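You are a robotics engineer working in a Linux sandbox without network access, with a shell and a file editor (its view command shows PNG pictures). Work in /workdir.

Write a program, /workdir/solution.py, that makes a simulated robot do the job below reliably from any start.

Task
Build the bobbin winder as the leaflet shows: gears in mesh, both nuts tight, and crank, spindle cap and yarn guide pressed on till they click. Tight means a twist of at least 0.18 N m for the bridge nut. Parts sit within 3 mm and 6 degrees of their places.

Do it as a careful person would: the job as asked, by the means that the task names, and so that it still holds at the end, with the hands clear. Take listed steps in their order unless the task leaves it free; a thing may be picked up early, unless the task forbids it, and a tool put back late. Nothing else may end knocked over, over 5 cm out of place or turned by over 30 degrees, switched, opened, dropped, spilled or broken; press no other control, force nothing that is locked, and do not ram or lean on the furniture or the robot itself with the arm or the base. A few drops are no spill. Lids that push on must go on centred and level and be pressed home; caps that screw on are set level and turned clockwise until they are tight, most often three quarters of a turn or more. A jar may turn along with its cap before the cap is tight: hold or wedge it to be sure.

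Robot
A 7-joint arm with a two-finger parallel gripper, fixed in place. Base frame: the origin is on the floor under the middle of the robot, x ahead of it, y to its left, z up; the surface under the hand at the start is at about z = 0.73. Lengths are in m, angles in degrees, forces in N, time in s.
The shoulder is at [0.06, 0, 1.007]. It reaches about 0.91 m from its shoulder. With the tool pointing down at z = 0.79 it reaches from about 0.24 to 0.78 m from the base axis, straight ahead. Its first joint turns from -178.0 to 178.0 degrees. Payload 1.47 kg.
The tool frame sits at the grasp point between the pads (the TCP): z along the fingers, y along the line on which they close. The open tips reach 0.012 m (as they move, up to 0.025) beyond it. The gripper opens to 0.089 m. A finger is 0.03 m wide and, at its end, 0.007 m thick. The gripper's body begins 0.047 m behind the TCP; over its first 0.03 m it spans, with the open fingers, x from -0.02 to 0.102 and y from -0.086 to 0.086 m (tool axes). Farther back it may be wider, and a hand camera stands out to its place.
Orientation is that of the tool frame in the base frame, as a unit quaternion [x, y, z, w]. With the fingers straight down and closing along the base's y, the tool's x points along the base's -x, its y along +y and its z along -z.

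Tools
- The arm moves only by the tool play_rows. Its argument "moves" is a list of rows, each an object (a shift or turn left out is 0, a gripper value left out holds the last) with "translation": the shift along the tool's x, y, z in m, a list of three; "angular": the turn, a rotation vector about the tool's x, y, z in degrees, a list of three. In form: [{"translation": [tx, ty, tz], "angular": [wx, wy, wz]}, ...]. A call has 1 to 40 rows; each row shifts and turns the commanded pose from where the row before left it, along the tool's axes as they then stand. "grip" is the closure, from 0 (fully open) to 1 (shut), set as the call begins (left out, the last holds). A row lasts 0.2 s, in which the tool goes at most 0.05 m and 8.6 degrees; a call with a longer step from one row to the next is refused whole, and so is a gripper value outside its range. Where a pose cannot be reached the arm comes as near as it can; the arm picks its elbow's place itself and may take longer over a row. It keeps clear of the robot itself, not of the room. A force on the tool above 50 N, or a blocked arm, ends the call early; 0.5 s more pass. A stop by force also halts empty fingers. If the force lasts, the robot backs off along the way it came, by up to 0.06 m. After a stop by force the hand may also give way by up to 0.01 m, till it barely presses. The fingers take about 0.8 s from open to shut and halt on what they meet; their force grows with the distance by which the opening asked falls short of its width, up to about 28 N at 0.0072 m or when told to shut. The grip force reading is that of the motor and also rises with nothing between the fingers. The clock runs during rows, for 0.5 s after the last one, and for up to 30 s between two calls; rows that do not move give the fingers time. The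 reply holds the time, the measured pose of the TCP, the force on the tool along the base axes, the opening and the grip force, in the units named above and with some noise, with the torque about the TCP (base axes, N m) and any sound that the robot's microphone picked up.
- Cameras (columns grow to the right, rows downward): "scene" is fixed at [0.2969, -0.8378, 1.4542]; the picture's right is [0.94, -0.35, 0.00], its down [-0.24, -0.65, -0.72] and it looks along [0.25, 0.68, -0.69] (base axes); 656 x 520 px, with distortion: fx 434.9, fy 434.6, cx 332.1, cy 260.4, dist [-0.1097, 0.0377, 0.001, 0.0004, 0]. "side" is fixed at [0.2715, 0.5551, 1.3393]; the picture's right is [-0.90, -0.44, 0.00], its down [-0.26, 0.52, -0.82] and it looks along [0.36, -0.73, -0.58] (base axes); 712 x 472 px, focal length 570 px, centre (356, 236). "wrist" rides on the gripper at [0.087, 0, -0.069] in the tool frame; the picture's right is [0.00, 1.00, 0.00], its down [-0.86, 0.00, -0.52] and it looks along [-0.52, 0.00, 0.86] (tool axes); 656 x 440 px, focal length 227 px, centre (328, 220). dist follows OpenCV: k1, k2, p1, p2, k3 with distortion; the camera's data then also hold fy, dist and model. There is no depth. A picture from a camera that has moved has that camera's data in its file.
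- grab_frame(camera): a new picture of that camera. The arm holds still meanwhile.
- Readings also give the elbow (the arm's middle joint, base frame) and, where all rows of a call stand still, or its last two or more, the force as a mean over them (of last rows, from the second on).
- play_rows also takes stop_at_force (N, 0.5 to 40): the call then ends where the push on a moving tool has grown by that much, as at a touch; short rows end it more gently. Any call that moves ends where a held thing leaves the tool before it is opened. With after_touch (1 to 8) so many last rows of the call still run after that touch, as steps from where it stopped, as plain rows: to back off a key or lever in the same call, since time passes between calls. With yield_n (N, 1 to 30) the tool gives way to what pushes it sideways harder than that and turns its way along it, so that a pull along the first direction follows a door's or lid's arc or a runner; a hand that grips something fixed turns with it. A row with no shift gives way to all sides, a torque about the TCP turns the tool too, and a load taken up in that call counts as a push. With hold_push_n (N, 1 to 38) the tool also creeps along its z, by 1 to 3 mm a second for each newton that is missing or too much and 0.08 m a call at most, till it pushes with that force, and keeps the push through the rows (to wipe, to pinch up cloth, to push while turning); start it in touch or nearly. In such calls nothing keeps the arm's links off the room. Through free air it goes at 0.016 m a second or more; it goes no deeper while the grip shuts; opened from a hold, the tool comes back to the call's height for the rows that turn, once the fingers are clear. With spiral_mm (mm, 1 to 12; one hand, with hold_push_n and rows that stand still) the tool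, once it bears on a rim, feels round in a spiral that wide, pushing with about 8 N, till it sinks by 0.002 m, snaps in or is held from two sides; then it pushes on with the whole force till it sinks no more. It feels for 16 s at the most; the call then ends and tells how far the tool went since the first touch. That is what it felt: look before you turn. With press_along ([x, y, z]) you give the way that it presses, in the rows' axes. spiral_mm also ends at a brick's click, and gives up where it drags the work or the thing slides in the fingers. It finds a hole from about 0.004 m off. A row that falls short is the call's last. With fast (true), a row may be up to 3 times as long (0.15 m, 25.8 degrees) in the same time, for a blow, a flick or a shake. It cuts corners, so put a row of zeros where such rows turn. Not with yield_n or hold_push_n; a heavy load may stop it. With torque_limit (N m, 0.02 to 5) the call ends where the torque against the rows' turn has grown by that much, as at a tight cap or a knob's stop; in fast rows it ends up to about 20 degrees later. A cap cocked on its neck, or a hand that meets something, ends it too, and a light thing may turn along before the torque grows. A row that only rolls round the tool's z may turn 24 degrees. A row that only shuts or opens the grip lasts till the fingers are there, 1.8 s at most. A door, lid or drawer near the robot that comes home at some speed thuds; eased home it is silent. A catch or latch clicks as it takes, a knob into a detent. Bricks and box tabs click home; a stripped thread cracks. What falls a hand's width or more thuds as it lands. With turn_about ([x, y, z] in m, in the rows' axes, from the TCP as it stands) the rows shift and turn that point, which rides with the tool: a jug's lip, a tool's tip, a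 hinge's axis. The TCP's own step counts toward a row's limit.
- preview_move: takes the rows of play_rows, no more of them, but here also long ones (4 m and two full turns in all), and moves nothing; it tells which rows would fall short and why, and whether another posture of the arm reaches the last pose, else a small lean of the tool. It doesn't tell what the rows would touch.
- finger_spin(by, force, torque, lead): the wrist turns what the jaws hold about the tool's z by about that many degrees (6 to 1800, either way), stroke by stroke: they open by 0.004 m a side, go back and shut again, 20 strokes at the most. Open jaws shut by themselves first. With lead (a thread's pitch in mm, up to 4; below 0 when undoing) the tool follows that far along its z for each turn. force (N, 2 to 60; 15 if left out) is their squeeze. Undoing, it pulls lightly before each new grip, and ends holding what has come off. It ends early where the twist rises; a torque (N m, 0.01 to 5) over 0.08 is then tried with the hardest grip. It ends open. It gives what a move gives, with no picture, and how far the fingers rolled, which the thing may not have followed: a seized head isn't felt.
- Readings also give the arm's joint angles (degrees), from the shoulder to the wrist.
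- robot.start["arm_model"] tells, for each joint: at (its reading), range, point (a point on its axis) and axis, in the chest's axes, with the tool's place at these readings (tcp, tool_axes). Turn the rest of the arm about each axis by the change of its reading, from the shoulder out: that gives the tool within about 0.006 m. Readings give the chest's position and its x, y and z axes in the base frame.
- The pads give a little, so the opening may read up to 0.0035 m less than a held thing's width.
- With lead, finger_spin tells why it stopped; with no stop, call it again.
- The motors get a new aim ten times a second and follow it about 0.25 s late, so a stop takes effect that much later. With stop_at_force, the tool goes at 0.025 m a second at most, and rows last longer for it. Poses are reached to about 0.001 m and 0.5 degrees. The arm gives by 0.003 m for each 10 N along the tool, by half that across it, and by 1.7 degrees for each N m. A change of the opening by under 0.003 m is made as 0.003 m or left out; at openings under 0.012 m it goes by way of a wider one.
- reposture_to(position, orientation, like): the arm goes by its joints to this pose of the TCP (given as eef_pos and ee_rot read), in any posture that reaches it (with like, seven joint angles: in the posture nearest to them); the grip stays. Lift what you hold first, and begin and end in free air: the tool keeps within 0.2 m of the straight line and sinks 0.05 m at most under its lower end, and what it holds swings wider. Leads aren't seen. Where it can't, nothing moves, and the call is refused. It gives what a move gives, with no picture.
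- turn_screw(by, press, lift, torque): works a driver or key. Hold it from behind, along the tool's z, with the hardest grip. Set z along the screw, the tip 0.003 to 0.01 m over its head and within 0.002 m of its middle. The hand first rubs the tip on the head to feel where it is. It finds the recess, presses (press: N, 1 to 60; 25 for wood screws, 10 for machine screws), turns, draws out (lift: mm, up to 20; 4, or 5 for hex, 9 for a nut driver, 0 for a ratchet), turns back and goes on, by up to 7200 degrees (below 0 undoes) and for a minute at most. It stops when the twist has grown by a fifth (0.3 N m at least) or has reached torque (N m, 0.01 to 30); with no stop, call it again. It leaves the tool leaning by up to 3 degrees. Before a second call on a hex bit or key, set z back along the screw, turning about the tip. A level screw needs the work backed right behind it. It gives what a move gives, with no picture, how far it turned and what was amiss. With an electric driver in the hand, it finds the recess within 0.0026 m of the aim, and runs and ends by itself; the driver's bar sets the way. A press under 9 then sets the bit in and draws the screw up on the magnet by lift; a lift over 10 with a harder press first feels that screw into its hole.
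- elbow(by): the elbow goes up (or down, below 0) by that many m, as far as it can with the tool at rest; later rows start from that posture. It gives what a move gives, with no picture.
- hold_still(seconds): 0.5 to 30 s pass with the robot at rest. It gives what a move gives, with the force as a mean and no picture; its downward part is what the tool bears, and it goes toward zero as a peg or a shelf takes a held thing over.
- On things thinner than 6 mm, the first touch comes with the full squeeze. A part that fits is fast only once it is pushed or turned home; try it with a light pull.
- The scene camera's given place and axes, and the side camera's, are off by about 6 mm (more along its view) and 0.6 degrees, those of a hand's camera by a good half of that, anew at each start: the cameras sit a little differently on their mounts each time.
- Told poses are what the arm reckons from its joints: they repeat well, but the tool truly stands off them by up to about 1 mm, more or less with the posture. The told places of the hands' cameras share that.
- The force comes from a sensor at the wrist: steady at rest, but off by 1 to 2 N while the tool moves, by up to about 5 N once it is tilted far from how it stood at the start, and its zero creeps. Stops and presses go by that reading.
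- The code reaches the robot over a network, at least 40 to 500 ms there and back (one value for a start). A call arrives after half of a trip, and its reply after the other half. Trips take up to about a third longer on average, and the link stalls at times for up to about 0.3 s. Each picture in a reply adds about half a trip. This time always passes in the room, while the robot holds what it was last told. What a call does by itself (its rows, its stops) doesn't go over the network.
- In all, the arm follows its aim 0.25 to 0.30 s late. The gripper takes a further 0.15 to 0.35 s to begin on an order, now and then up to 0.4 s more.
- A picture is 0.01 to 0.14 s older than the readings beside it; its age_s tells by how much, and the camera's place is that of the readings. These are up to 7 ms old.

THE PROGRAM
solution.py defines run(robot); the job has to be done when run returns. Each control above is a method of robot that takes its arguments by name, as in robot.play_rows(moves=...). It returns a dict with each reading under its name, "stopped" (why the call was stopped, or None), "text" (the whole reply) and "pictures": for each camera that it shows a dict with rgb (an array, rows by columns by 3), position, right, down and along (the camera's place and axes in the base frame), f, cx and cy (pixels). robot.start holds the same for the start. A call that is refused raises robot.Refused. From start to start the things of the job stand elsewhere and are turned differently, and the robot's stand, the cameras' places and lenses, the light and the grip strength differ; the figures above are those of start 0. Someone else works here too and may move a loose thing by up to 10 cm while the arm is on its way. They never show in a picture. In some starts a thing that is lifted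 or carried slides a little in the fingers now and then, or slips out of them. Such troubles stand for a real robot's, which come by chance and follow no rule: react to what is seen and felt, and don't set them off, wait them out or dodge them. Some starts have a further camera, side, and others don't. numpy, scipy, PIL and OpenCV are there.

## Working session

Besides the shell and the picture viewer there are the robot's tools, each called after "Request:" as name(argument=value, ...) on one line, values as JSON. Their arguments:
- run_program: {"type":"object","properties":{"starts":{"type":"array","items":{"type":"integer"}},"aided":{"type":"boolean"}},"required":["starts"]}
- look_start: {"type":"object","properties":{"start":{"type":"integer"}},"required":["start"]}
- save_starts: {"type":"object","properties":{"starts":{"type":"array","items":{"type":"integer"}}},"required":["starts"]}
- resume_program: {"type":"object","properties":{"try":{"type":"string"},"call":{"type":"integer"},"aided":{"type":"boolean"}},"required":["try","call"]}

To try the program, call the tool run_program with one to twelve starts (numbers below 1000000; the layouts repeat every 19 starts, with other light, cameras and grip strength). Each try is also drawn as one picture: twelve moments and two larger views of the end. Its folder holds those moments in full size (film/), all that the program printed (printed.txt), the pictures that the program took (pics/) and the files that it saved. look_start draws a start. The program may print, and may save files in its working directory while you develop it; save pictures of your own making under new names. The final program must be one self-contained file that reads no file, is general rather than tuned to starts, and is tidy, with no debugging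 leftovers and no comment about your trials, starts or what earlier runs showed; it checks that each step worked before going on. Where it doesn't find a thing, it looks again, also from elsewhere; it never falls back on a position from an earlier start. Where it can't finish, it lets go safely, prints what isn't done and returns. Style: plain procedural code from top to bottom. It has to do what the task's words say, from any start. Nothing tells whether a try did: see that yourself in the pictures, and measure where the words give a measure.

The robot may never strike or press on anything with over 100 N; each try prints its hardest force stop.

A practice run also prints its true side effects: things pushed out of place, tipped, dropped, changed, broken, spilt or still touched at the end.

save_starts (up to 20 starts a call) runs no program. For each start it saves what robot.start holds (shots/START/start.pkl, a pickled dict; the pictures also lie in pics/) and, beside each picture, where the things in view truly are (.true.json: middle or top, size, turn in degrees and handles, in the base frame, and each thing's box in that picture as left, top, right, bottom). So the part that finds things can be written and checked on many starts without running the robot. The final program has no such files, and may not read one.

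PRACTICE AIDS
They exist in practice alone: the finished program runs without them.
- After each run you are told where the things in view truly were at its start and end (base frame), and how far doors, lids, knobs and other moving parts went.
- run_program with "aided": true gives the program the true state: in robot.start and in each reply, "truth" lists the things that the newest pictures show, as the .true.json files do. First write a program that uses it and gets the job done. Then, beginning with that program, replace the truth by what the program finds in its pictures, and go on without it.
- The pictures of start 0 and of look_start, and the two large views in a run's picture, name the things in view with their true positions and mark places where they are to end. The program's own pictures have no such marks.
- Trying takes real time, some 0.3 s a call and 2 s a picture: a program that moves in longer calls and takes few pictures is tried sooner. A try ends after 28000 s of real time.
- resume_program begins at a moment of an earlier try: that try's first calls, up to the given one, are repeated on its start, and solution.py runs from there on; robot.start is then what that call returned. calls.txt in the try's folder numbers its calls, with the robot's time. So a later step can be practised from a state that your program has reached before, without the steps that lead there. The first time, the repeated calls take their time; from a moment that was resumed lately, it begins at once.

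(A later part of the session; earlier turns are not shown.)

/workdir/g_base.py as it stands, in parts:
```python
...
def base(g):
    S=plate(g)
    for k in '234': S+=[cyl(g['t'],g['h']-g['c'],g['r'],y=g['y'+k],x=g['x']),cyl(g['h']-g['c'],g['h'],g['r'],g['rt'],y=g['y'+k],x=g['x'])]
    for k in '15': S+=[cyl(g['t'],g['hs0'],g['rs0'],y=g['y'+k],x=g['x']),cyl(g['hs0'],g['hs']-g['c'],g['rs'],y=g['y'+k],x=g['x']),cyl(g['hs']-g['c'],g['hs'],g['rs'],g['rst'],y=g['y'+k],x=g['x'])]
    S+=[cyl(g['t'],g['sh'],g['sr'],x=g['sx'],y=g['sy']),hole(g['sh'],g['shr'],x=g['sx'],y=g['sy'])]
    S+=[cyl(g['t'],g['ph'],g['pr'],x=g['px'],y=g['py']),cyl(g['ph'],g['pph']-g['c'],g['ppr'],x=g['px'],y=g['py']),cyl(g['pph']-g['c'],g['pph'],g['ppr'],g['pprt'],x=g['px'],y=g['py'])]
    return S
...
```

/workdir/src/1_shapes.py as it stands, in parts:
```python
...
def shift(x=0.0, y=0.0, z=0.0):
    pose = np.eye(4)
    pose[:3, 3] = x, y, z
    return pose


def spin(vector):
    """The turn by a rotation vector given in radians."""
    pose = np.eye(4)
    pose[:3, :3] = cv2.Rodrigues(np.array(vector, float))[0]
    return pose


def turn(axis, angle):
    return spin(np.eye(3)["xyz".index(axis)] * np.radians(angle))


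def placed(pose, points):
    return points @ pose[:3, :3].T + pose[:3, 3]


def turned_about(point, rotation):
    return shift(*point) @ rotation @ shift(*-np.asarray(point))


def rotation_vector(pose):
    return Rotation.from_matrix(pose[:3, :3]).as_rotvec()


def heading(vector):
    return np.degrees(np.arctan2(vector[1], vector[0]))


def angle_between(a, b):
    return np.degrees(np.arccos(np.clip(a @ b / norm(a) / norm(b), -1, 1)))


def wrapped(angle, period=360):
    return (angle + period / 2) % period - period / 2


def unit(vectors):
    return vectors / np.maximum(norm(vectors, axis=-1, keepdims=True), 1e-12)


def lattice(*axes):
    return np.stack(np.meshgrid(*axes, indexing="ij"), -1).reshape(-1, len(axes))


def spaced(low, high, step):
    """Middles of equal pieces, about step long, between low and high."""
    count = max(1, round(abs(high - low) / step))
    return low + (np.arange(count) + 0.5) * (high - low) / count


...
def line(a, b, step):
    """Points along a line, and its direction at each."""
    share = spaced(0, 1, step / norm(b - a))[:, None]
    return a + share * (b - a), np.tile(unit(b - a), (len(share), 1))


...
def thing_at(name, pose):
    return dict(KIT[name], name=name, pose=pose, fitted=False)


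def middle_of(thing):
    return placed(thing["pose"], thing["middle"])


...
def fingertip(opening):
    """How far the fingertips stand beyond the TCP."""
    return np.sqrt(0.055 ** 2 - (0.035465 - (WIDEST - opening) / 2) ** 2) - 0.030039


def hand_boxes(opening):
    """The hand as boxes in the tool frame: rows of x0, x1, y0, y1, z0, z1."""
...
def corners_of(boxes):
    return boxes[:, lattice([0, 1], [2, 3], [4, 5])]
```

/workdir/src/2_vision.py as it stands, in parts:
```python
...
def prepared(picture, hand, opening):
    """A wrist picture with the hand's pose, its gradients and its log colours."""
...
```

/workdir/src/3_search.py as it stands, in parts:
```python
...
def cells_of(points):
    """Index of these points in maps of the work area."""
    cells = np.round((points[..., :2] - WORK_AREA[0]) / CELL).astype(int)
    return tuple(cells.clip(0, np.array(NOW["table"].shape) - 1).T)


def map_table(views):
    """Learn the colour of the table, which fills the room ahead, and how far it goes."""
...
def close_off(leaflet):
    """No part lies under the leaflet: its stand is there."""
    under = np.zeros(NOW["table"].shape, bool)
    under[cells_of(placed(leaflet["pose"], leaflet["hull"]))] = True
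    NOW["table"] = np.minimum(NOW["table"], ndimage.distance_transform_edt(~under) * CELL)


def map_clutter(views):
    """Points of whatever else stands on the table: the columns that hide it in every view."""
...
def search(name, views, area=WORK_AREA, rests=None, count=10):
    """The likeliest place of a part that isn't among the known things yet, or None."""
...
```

```bash
cd /workdir
cat > src/4_motion.py <<'E'
# ------------------------------------------------------------------ the arm

STILL = {"translation": [0, 0, 0], "angular": [0, 0, 0]}
POINTING_DOWN = turn("x", 180)


class Setback(Exception):
    """A step didn't work, and has to be begun afresh."""


def learn_arm(start):
    model = start["arm_model"]
    chest = shift(*start["chest position"])
    chest[:3, :3] = np.array(start["chest axes"]).T
    tool = shift(*model["tcp"])
    tool[:3, :3] = Rotation.from_matrix(np.array(model["tool_axes"]).T).as_matrix()
    NOW["arm"] = dict(at=np.array(model["at"]), range=np.array(model["range"]), tool=chest @ tool,
                      points=placed(chest, np.array(model["point"])),
                      axes=unit(np.array(model["axis"]) @ chest[:3, :3].T))
    NOW["shoulder"] = NOW["arm"]["points"][0]


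def arm_at(joints):
    """The tool's pose at these joint angles, and a point and the direction of each joint's axis."""
    arm, pose, points, axes = NOW["arm"], np.eye(4), [], []
    for point, axis, angle in zip(arm["points"], arm["axes"], np.radians(joints - arm["at"])):
        points.append(placed(pose, point))
        axes.append(pose[:3, :3] @ axis)
        swing = spin(axis * angle)
        swing[:3, 3] = point - swing[:3, :3] @ point
        pose = pose @ swing
    return pose @ arm["tool"], np.array(points), np.array(axes)


def bearing_of(point):
    return heading(point - NOW["shoulder"])


def posture_for(pose):
    """Joint angles with the elbow straight up that reach a pose, or None."""
    bearing = bearing_of(placed(pose, -0.2 * UP))
    roll = np.clip(wrapped(bearing - heading(pose[:, 0])), -165, 165)
    joints = np.array([bearing, 20, 0, 110, 0, 50, roll])
    low, high = NOW["arm"]["range"].T + [[5], [-5]]
    low[3] = 30
    for _ in range(25):
        reached, points, axes = arm_at(joints)
        miss = np.r_[pose[:3, 3] - reached[:3, 3], 0.3 * rotation_vector(pose @ inv(reached))]
        if norm(miss) < 0.3 * MM:
            return joints
        effect = np.vstack([np.cross(axes, reached[:3, 3] - points).T, 0.3 * axes.T])
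        effect[:, 2] = 0
        step = effect.T @ np.linalg.solve(effect @ effect.T + 3e-5 * np.eye(6), miss)
        joints = np.clip(joints + np.degrees(step * min(1, 0.4 / np.abs(step).max())), low, high)
    return None


def hand_pose(point, azimuth, tilt=0):
    """The fingers lean by tilt toward the azimuth, and the camera is on that side."""
    return shift(*point) @ turn("z", azimuth) @ turn("y", -tilt) @ POINTING_DOWN


def between(start, goal, share):
    step = spin(share * rotation_vector(inv(start) @ goal))
    return shift(*share * (goal[:3, 3] - start[:3, 3])) @ start @ step


# ---------------------------------------------------------- keeping clear

def gather_obstacles(without=None):
    """Collect the points to keep clear of, each with the slack that its doubt allows."""
    things = [thing for thing in NOW["things"] if thing is not without and thing is not NOW["held"]]
    sure = [placed(thing["pose"], thing["hull"]) for thing in things]
    for thing in [thing for thing in things if thing["name"] == "leaflet"]:
        rim = placed(thing["pose"], thing["rim"])
        sure += [rim - share * (rim[:, 2:] - TABLE) * UP for share in spaced(0, 1, 0.1)]
    sure = np.vstack(sure + [NOW["bumps"]])
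    points = np.vstack([sure, NOW["clutter"]])
    slack = np.r_[np.zeros(len(sure)), np.where(NOW["clutter"][:, 2] < TABLE + 0.014, 8, 3) * MM]
    keep = np.unique(np.round(points / (3 * MM)).astype(int) @ [1, 1 << 12, 1 << 24], True)[1]
    NOW["obstacles"], NOW["slack"] = points[keep], slack[keep]
    NOW["tree"] = cKDTree(NOW["obstacles"])


def gaps_to_hand(local, opening):
    """Distances of points in the tool frame from the hand; below 0 inside it."""
    boxes = hand_boxes(opening)
    out = np.maximum(boxes[:, 0::2] - local[:, None], local[:, None] - boxes[:, 1::2])
    return (norm(out.clip(0), axis=2) + out.max(2).clip(None, 0)).min(1)


def hand_clearance(pose, opening):
    local = placed(inv(pose), NOW["obstacles"])
    near = (np.abs(local - [0.027, 0, -0.13]) < [0.115, 0.12, 0.19]).all(1)
    return np.min(gaps_to_hand(local[near], opening) + NOW["slack"][near], initial=0.03)


def arm_clearance(joints):
    """How far the wrist and the forearm stay from the obstacles."""
    pose, points, axes = arm_at(joints)
    spine = np.vstack([line(points[5], points[5] - 0.3 * axes[4], 0.03)[0],
                       line(points[5], placed(pose, -0.24 * UP), 0.03)[0], points[5]])
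    return NOW["tree"].query(spine, distance_upper_bound=0.1)[0].min() - 0.062


def lowest_point(pose, opening):
    return placed(pose, corners_of(hand_boxes(opening)))[..., 2].min() - TABLE


def load_clearance(pose, opening):
    """How far the hand and what it holds stay from the obstacles and the table."""
    gap = min(hand_clearance(pose, opening), lowest_point(pose, opening))
    if NOW["held"]:
        load = placed(pose @ NOW["held"]["in hand"], NOW["held"]["hull"][::5])
        gap = min(gap, load[:, 2].min() - TABLE,
                  NOW["tree"].query(load, distance_upper_bound=0.03)[0].min())
    return gap


# ------------------------------------------------------------------ moving

def note(reply):
    """Keep the readings of a reply; a part that has left the fingers is a setback."""
    hand = shift(*reply["eef_pos"])
    hand[:3, :3] = Rotation.from_quat(reply["ee_rot"]).as_matrix()
    NOW.update(hand=hand, joints=np.array(reply["joint angles"]), opening=reply["opening"],
               twist=np.array(reply["wrist_torque"]) @ hand[:3, 2], stopped=reply.get("stopped"))
    sounds = [row for row in reply.get("text", "").splitlines() if row.startswith("heard")]
    NOW["clicked"] |= any("snap" in sound or "click" in sound for sound in sounds)
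    thing = NOW["held"]
    if thing:
        thing["pose"] = hand @ thing["in hand"]
        if NOW["opening"] < 0.4 * thing["width"]:
            NOW["held"] = None
            lose(thing)
            raise Setback(f"the {thing['name']} slipped out of the fingers")


def lose(thing):
    """Forget where a thing is, but for where to begin looking for it."""
    NOW["things"] = [other for other in NOW["things"] if other is not thing]
    NOW["lost"].append((thing["name"], middle_of(thing)))


def play(rows, opening=None, **options):
    if opening is not None:
        options["grip"] = float(np.clip(1 - opening / WIDEST, 0, 1))
    for first in range(0, len(rows), 40):
        note(NOW["robot"].play_rows(moves=rows[first:first + 40], **options))
        if NOW["stopped"]:
            break


def move(goal, step=0.04, pause=1, **options):
    """Take the tool straight from where it is measured to be to the goal."""
    way = inv(NOW["hand"]) @ goal
    count = int(max(norm(way[:3, 3]) / step, np.degrees(norm(rotation_vector(way))) / 7)) + 1
    poses = [between(np.eye(4), way, share) for share in np.linspace(0, 1, count + 1)]
    steps = [inv(a) @ b for a, b in zip(poses, poses[1:])]
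    play([{"translation": row[:3, 3].tolist(), "angular": np.degrees(rotation_vector(row)).tolist()}
          for row in steps] + [STILL] * pause, **options)


def feel_way(goal, force=4, step=2.5 * MM):
    """Move slowly till the goal or a touch, and tell how far short of the goal that is."""
    way = unit(goal[:3, 3] - NOW["hand"][:3, 3])
    move(goal, step, 2, stop_at_force=force)
    return (goal[:3, 3] - NOW["hand"][:3, 3]) @ way


def set_opening(opening):
    play([STILL], opening)
    if not NOW["held"] and opening > 0 and abs(NOW["opening"] - opening) > 4 * MM:
        play([STILL] * 4, opening)


def swing_to(pose, joints):
    try:
        note(NOW["robot"].reposture_to(
            position=pose[:3, 3].tolist(), like=joints.tolist(),
            orientation=Rotation.from_matrix(pose[:3, :3]).as_quat().tolist()))
    except NOW["robot"].Refused as refusal:
        raise Setback(f"the arm refused a move ({refusal})")
    if norm(NOW["hand"][:3, 3] - pose[:3, 3]) > 0.012:
        raise Setback(f"the arm stopped on its way ({NOW['stopped']})")


def raised(pose, height):
    """A pose taken up to this height, and in toward the shoulder as far as it has to be."""
    inward = unit((NOW["shoulder"] - pose[:3, 3]) * [1, 1, 0])
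    for distance in (0, 0.015, 0.03, 0.06, -0.03, 0.1, -0.07):
        higher = shift(*inward * distance + UP * max(0, height - pose[2, 3])) @ pose
        joints = posture_for(higher)
        if joints is not None:
            return higher, joints
    return None, None


def travel(goal, opening=None):
    """Go up, over and down to the goal, as low as leaves room all the way."""
    gather_obstacles()
    start, width = NOW["hand"], max(NOW["opening"], opening or 0)
    at_ends = load_clearance(start, NOW["opening"]), load_clearance(goal, opening or width)
    for rise in (0, 0.02, 0.045, 0.075, 0.11, 0.15, 0.2, 0.26):
        height = max(start[2, 3], goal[2, 3]) + rise
        (first, joints_up), (last, joints_over) = raised(start, height), raised(goal, height)
        if first is None or last is None:
            continue
        joints_up = joints_up if norm(first - start) > MM else NOW["joints"]
        shares = np.linspace(0, 1, 3 + int(np.abs(joints_over - joints_up).max() / 2.5))
        postures = [joints_up + share * (joints_over - joints_up) for share in shares]
        upright = [(start, first, NOW["opening"], at_ends[0]),
                   (goal, last, opening or width, at_ends[1])]
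        if (all(arm_clearance(joints) > 0.005 and load_clearance(arm_at(joints)[0], width) > 0.02
                for joints in postures)
                and all(load_clearance(between(low, high, share), wide) > min(gap - MM, 3 * MM)
                        for low, high, wide, gap in upright for share in spaced(0, 1, 0.12))):
            break
    else:
        raise Setback("there is no free way for the arm")
    if norm(first - start) > MM:
        move(first, pause=0)
    if opening is not None:
        set_opening(opening)
    swing_to(last, joints_over)
    move(goal, pause=2)


def look():
    picture = NOW["robot"].grab_frame(camera="wrist")["pictures"]["wrist"]
    return prepared(picture, NOW["hand"], NOW["opening"])


E
cat > src/5_plan.py <<'E'
# ------------------------------------------------------- choosing a grasp

def grip_across(width, z0, z1, closing=(0, 1, 0)):
    touch = np.linspace([0, 0, z0], [0, 0, z1], 9) * MM
    return dict(width=width * MM, closing=np.array(closing, float), touches=[touch])


def grip_between(width, closing, *lines):
    touches = [np.linspace(a, b, 9) * MM for a, b in lines]
    return dict(width=width * MM, closing=np.array(closing, float), touches=touches)


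# Where the pads may hold each part. The first grip is the one that it is fitted with.
GRIPS = {
    "double gear": [grip_across(18, 28, 37)],
    "spindle gear": [grip_across(7.8, 98, 128), grip_across(17.2, 20, 50)],
    "large gear": [grip_across(17.5, 42, 66)],
    "spacer": [grip_across(18, 25, 38)],
    "bridge": [grip_across(36, 3.5, 10, (1, 0, 0))],
    "nut": [grip_across(26, 3.5, 12)],
    "crank": [grip_across(24, 5, 16),
              grip_between(65, (1, 0, 0), [(20.8, 0, 9), (20.8, 0, 16)],
                           [(20.8, 0, 17), (20.8, 0, 24)]),
              grip_between(16, (0, 0, 1), [(0, -8, 8), (0, 8, 8)])],
    "drive collar": [grip_across(30, 4, 12)],
    "bobbin": [grip_across(40, 54, 66)],
    "spindle cap": [grip_across(22, 5, 14)],
    "tension disc": [grip_across(32, 3.5, 9)],
    "yarn guide": [grip_across(16, 28, 42), grip_between(66, (0, 0, 1), [(-2, 0, 33), (2, 0, 33)])],
    "tension weight": [grip_across(24, 5, 16)],
}
EITHER_WAY_UP = ("spacer", "bobbin", "nut", "tension disc", "drive collar")
TILTS = (0, 15, -15, 25, -25, 35, -35, 45, -45, 55, -55)
PICK_ROOM, RELEASE_ROOM, HOVER = 14 * MM, 8 * MM, 0.09


def stands(pose):
    return abs(pose[2, 2]) > 0.985


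def twins_of(thing):
    """The poses in which a thing would look as it does, in groups that differ by a turn about
    the vertical alone. A round thing's y is level in all of them."""
    pose = thing["pose"]
    if thing["period"] == 360:
        return [[pose]]
    if stands(pose):
        return [[pose @ turn("z", angle) for angle in range(0, 360, 15)]]
    ends = [pose]
    if thing["name"] in EITHER_WAY_UP:
        ends.append(pose @ turned_about(thing["middle"], UPSIDE_DOWN))
    return [[end @ turn("z", heading(-end[2, :3]))] for end in ends]


def turned_like(thing, earlier):
    """A thing's pose, and for a round thing the one of its twins nearest to an earlier pose."""
    if thing["period"] == 360:
        return thing["pose"]
    change = inv(thing["pose"]) @ earlier
    return thing["pose"] @ turn("z", heading([change[0, 0] + change[1, 1],
                                              change[1, 0] - change[0, 1]]))


def pad_place(thing, grip, axes, stances):
    """The tool's pose in a part's frame with these axes that gives the pads the best hold,
    with the hand off the part's other places and off the table in all the stances."""
    tip, touches = fingertip(grip["width"]), [touch @ axes[:3, :3] for touch in grip["touches"]]
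    centre = np.vstack(touches).mean(0)
    places = centre + lattice(np.arange(-20, 20.1, 1), [0], np.arange(-36, 25, 0.5)) * MM
    holds = []
    for touch in touches:
        x, _, z = np.moveaxis(touch - places[:, None], 2, 0)
        side = 0.015 - np.abs(x)
        margin = np.minimum(side, np.minimum(tip - z, z - tip + 0.038))
        holds.append(((margin / (2 * MM)).clip(0, 1) * (1 + 10 * side - (tip - z))).mean(1))
    hold = np.min(holds, 0)
    corners = np.vstack([corners_of(hand_boxes(grip["width"] + room)).reshape(-1, 3)
                         for room in (0, PICK_ROOM)])
    for stance in stances:
        rise = (stance @ axes)[2]
        hold *= places @ rise[:3] + rise[3] + (corners @ rise[:3]).min() > 1.4 * MM
    hull = thing["hull"][::3] @ axes[:3, :3]
    for k in np.argsort(-hold)[:400:20]:
        if hold[k] > 0.4 and all(gaps_to_hand(hull - places[k], grip["width"] + room).min() > MM
                                 for room in (4 * MM, PICK_ROOM)):
            return axes @ shift(*places[k]), hold[k]
    return None, 0


def grasps_of(thing, grips, goal, steepest):
    """Ways to take a thing such that the hand leans by no more than steepest once it is in the
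    goal stance (None: as it is), the handiest first."""
    grasps = []
    for twins in twins_of(thing):
        stance = shift(z=-TABLE) @ twins[0]
        down = -np.sign(stance[2, 2]) * UP if stands(stance) else -stance[2, :3]
        for grip, side, tilt in [(g, s, t) for g in grips for s in (1, -1) for t in TILTS]:
            y, axes = side * grip["closing"], np.eye(4)
            if abs(y @ down) > 0.2 or goal is not None and abs(y @ goal[2, :3]) > 0.2:
                continue
            z = unit(down - y * (y @ down))
            axes[:3, :3] = np.array([np.cross(y, z), y, z]).T
            axes = axes @ turn("y", tilt)
            lean = abs(tilt) if goal is None else angle_between((goal @ axes)[:3, 2], -UP)
            if lean > steepest:
                continue
            tool, hold = pad_place(thing, grip, axes, [stance] + [goal] * (goal is not None))
            for twin in twins if hold else ():
                hand = twin @ tool
                roll = abs(wrapped(heading(hand[:, 0]) - bearing_of(hand[:3, 3])))
                cost = (max(abs(tilt), lean) / 15 + (roll / 90) ** 2 + 6 * (1 - min(hold, 1))) * MM
                grasps.append(dict(twin=twin, tool=tool, width=grip["width"], cost=cost))
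    return sorted(grasps, key=lambda grasp: grasp["cost"])


def merit_of(poses, opening):
    """The room that the hand has at these poses, less something for a strained arm."""
    merit = 0.012
    for pose in poses:
        merit = min(merit, hand_clearance(pose, opening))
        if merit < 2.5 * MM:
            return None
    postures = [posture_for(pose) for pose in (poses[0], poses[-1])]
    if any(joints is None or arm_clearance(joints) < 0 for joints in postures):
        return None
    strain = max(max(0, 65 - joints[3]) / 5 + max(0, 15 - abs(joints[5])) / 3
                 + max(0, abs(joints[6]) - 140) / 8 + abs(joints[4]) / 45 for joints in postures)
    return merit - strain * MM


def best_of(options, judge):
    """The option with the most merit for its cost; options come cheapest first."""
    best, best_worth = None, -np.inf
    for option in options:
        if 0.012 - option["cost"] < best_worth + 0.5 * MM:
            break
        merit = judge(option)
        if merit is not None and merit - option["cost"] > best_worth:
            best, best_worth = option, merit - option["cost"]
    return best


def approach_of(hand):
    return [hand @ shift(z=-back) for back in (0, 0.015, 0.035, 0.06, HOVER)]


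def pick_merit(grasp):
    hand = grasp["twin"] @ grasp["tool"]
    poses = approach_of(hand)
    return merit_of(poses[:-1] + [shift(z=0.03) @ hand] + poses[-1:],
                    min(WIDEST, grasp["width"] + PICK_ROOM))


def way_down(target, tool, width, height, yaws):
    """The best yaw about the target's z at which to lower a held part to it from a height."""
    options = []
    for yaw in yaws:
        pose = turned_about(target[:3, 3], turn("z", yaw)) @ target
        hand = pose @ tool
        roll = abs(wrapped(heading(hand[:, 0]) - bearing_of(hand[:3, 3])))
        options.append(dict(pose=pose, hand=hand, cost=(roll / 90) ** 2 * MM))

    def judge(option):
        above = [shift(z=rise) @ option["hand"] for rise in spaced(0, height, 0.015)]
        option["merit"] = merit_of(approach_of(option["hand"])[:4] + above, width + RELEASE_ROOM)
        return option["merit"]

    return best_of(sorted(options, key=lambda option: option["cost"]), judge)


def free_spots(thing):
    """Roomy places on the table within easy reach, the handiest first."""
    spots = lattice(*[spaced(*span, 0.02) for span in WORK_AREA.T], [TABLE])
    tall = NOW["obstacles"][NOW["slack"] < 5 * MM]
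    room = np.minimum(cKDTree(tall[:, :2]).query(spots[:, :2])[0], NOW["table"][cells_of(spots)])
    radius = norm((spots - NOW["shoulder"])[:, :2], axis=1)
    worth = (room.clip(0, 0.11) - (np.abs(radius - 0.51) - 0.07).clip(0)
             - 0.1 * norm(spots - middle_of(thing), axis=1))
    worth[room < norm(thing["hull"][:, :2] - thing["middle"][:2], axis=1).max() + 0.025] = -9
    chosen = []
    while len(chosen) < 3 and worth.max() > -1:
        chosen.append(spots[np.argmax(worth)])
        worth[norm(spots - chosen[-1], axis=1) < 0.09] = -9
    return chosen


def grasp_to_fit(thing, step):
    """A grasp with which a thing can go straight to its place in the winder, or None."""
    if not stands(thing["pose"]) and thing["name"] != "yarn guide":
        return None
    guide = thing["name"] == "yarn guide"
    known = {}

    def judge(grasp):
        merit = pick_merit(grasp)
        key = grasp["tool"].tobytes()
        if merit is not None and key not in known:
            known[key] = way_in(step, grasp["tool"], grasp["width"])
        return None if merit is None or known[key] is None else min(merit, known[key]["merit"])

    stance = shift(z=-12.5 * MM) if guide else UPRIGHT
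    return best_of(grasps_of(thing, GRIPS[thing["name"]][:1], stance, 56 if guide else 1), judge)


def grasp_to_move(thing, step, hops=2):
    """A grasp, with a place to set the thing down in, that brings it nearer to being fitted."""
    ready = [rest for rest in thing["rests"] if rest[2, 2] > 0.99] or thing["rests"]
    as_it_is = max(thing["rests"], key=lambda rest: rest[2, :3] @ twins_of(thing)[0][0][2, :3])
    others = [rest for rest in thing["rests"] if rest is not ready[0] and rest is not as_it_is]
    stances = ready[:1] + ([as_it_is] * (as_it_is is not ready[0]) + others) * (hops > 1)
    spots = free_spots(thing)
    for stance in stances:
        grasps = grasps_of(thing, GRIPS[thing["name"]], stance, 56)
        for _ in range(3):
            grasp = best_of(grasps, pick_merit)
            if grasp is None:
                break
            grasps = [other for other in grasps if other["tool"] is not grasp["tool"]]
            for spot, yaws in [(spot, range(k, k + 180, 15)) for spot in spots for k in (0, 180)]:
                down = way_down(shift(*spot) @ stance, grasp["tool"], grasp["width"] + 6 * MM,
                                0.03, yaws)
                if down:
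                    there = dict(thing, pose=down["pose"])
                    if grasp_to_fit(there, step) or hops > 1 and grasp_to_move(there, step, 1):
                        return dict(grasp, down=down["pose"])
    return None


# ------------------------------------------------------------- the leaflet

def step_of(name, at, seat, entry, yaw=0, loose=0.0, let_go=None):
    """Heights over the table, in mm: seat, of the part's foot at the end; entry, of what it is
    threaded on; let_go, where the hand has to stop. It stays loose mm higher till made fast."""
    return dict(name=name, place=shift(*np.r_[at, seat] * MM) @ turn("z", yaw),
                entry=(entry - seat) * MM, rest=((let_go or seat) - seat + loose) * MM)


STEPS = [
    step_of("double gear", DOUBLE_PIN, 10, 40),
    step_of("spindle gear", SPINDLE_PIN, 10, 40),
    step_of("large gear", LARGE_PIN, 10, 40),
    step_of("spacer", FAR_STUD, 10, 72),
    step_of("spacer", NEAR_STUD, 10, 72),
    step_of("bridge", (0, 26.5), 48, 151),
    step_of("nut", FAR_STUD, 58, 72, loose=5.8),
    step_of("nut", NEAR_STUD, 58, 72, loose=5.8),
    step_of("crank", LARGE_PIN, 76, 87, yaw=-90, loose=1.5),
    step_of("drive collar", SPINDLE_PIN, 62, 151, let_go=88),
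    step_of("bobbin", SPINDLE_PIN, 74, 151),
    step_of("spindle cap", SPINDLE_PIN, 141, 151, loose=1.3),
    step_of("tension disc", POST, 40, 62),
    step_of("yarn guide", SOCKET, 12, 25.5, loose=1),
    step_of("tension weight", POST, 49, 62),
]


def place_of(step):
    return NOW["base"]["pose"] @ step["place"]


def way_in(step, tool, width):
    """How the hand best stands when it brings a part to its place, or None."""
    yaws = [0] if KIT[step["name"]]["period"] == 360 else range(0, 360, 15)
    upright = turned_like(thing_at(step["name"], place_of(step)), NOW["base"]["pose"] @ inv(
        turn("z", heading(tool[:, 1]))))
    return way_down(shift(z=step["rest"]) @ upright, tool, width,
                    step["entry"] - step["rest"] + 0.03, yaws)


E
cat > t3.py <<'E'
from lab import *
CAL=pickle.load(open('cal.pkl','rb'))
def desc(h):
    q=posture_for(h);t=angle_between(h[:3,2],-UP)*np.sign(h[2,0]+1e-9)
    return 'az %d tilt %d q4 %d q5 %d q6 %d q7 %d low %.1f'%(heading(h[:,0]),t,q[3],q[4],q[5],q[6],lowest_point(h,.03)*1e3)
for s in map(int,sys.argv[1:]):
    L,V,T=load(f'runs/016_start{s}/log.pkl');V=V[:9];learn_arm(L[0]['start'])
    NOW['mount']=CAL[s][0];T=[thing_at(*x) for x in CAL[s][1] if x[0]!='yarn guide'];map_table(V)
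    NOW.update(things=T,held=None,bumps=np.zeros((0,3)),base=[t for t in T if t['name']=='base'][0])
    T.append(search('leaflet',V));close_off(T[-1]);T.append(search('yarn guide',V));map_clutter(V);print('START',s)
    for st in STEPS:
        t=[t for t in T if t['name']==st['name'] and not t['fitted']][0];t0=time.time();o=[]
        for k in range(4):
            gather_obstacles(t);g=grasp_to_fit(t,st) or grasp_to_move(t,st)
            if not g: o.append('NO PLAN %s'%middle_of(t));break
            o.append('pick[%s m %.0f]'%(desc(g['twin']@g['tool']),pick_merit(g)*1e3))
            if 'down' in g: t['pose']=g['down'];o.append('put %s[%s]'%(middle_of(t)[:2].round(2),desc(g['down']@g['tool'])))
            else:
                w=way_in(st,g['tool'],g['width']);o.append('in[%s m %.0f]'%(desc(w['hand']),w['merit']*1e3));break
        t['pose']=place_of(st);t['fitted']=True
        if len(o)>2 or 'NO' in o[-1] or len(sys.argv)==2: print('  %-14s %.1fs'%(st['name'],time.time()-t0),' '.join(o))
E
export OMP_NUM_THREADS=1 OPENBLAS_NUM_THREADS=1; time python t3.py 19
```

```text
START 19
  double gear    1.2s pick[az 1 tilt 0 q4 96 q5 0 q6 46 q7 1 low 25.9 m 12] in[az -14 tilt 0 q4 113 q5 0 q6 40 q7 -4 low 35.9 m 11]
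  spindle gear   9.5s pick[az 4 tilt 34 q4 57 q5 -4 q6 26 q7 6 low 92.4 m 11] put [0.64 0.07][az 44 tilt 34 q4 119 q5 60 q6 26 q7 -94 low 92.4] pick[az 0 tilt 0 q4 96 q5 0 q6 53 q7 6 low 95.9 m 12] in[az -29 tilt 0 q4 106 q5 0 q6 51 q7 5 low 105.9 m 12]
  large gear     0.1s pick[az 14 tilt 0 q4 117 q5 0 q6 39 q7 5 low 39.9 m 12] in[az -14 tilt 0 q4 117 q5 0 q6 40 q7 1 low 49.9 m 12]
  spacer         1.8s pick[az -51 tilt 0 q4 58 q5 0 q6 62 q7 41 low 22.9 m 9] in[az -89 tilt 0 q4 120 q5 0 q6 37 q7 83 low 32.9 m 4]
  spacer         2.3s pick[az -23 tilt 0 q4 141 q5 0 q6 28 q7 5 low 22.9 m 12] in[az 60 tilt 0 q4 103 q5 0 q6 43 q7 -88 low 32.9 m 5]
  bridge         0.2s pick[az -95 tilt 0 q4 80 q5 0 q6 50 q7 78 low 1.1 m 12] in[az 90 tilt 0 q4 114 q5 0 q6 41 q7 -107 low 49.1 m 12]
  nut            2.6s pick[az 1 tilt 0 q4 141 q5 0 q6 25 q7 -28 low 1.6 m 11] in[az 0 tilt 0 q4 119 q5 0 q6 42 q7 -6 low 65.4 m 8]
  nut            1.6s pick[az -27 tilt 0 q4 134 q5 0 q6 27 q7 -18 low 1.6 m 8] in[az -74 tilt 0 q4 103 q5 0 q6 48 q7 46 low 65.4 m 8]
  crank          1.2s NO PLAN [ 0.38   -0.426   0.7411]
  drive collar   1.6s pick[az -1 tilt 0 q4 60 q5 0 q6 59 q7 -35 low 1.9 m 10] in[az -29 tilt 0 q4 107 q5 0 q6 49 q7 5 low 89.9 m 10]
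  bobbin         0.7s pick[az -49 tilt 0 q4 49 q5 0 q6 69 q7 3 low 50.9 m 6] in[az -29 tilt 0 q4 105 q5 0 q6 54 q7 5 low 124.9 m 12]
  spindle cap    2.4s pick[az -46 tilt 0 q4 67 q5 0 q6 56 q7 3 low 2.9 m 12] in[az -29 tilt 0 q4 103 q5 0 q6 57 q7 5 low 145.2 m 5]
  tension disc   2.0s pick[az -8 tilt 0 q4 71 q5 0 q6 54 q7 -48 low 1.6 m 10] in[az -74 tilt 0 q4 103 q5 0 q6 45 q7 41 low 41.6 m 10]
  yarn guide     3.7s pick[az -68 tilt 45 q4 78 q5 -78 q6 21 q7 99 low 1.7 m 10] in[az -119 tilt -44 q4 74 q5 43 q6 73 q7 52 low 28.7 m 7]
  tension weight 3.6s pick[az -35 tilt 0 q4 99 q5 0 q6 42 q7 -7 low 2.9 m 11] in[az -29 tilt 0 q4 103 q5 0 q6 46 q7 -3 low 51.9 m 3]
real	0m42.268s
user	0m43.105s
sys	0m0.839s
```

```bash
cd /workdir && ls && wc -l src/*
```

```text
cal.pkl
dev.py
exp.py
g_base.pkl
g_base.py
g_parts.py
geo.py
kin.py
lab.py
lib0.py
lib1.py
pics
runs
shots
solution.py
src
start0
t.py
t2.py
t3.py
v
vis.py
  303 src/1_shapes.py
  147 src/2_vision.py
  256 src/3_search.py
  233 src/4_motion.py
  269 src/5_plan.py
 1208 total
```

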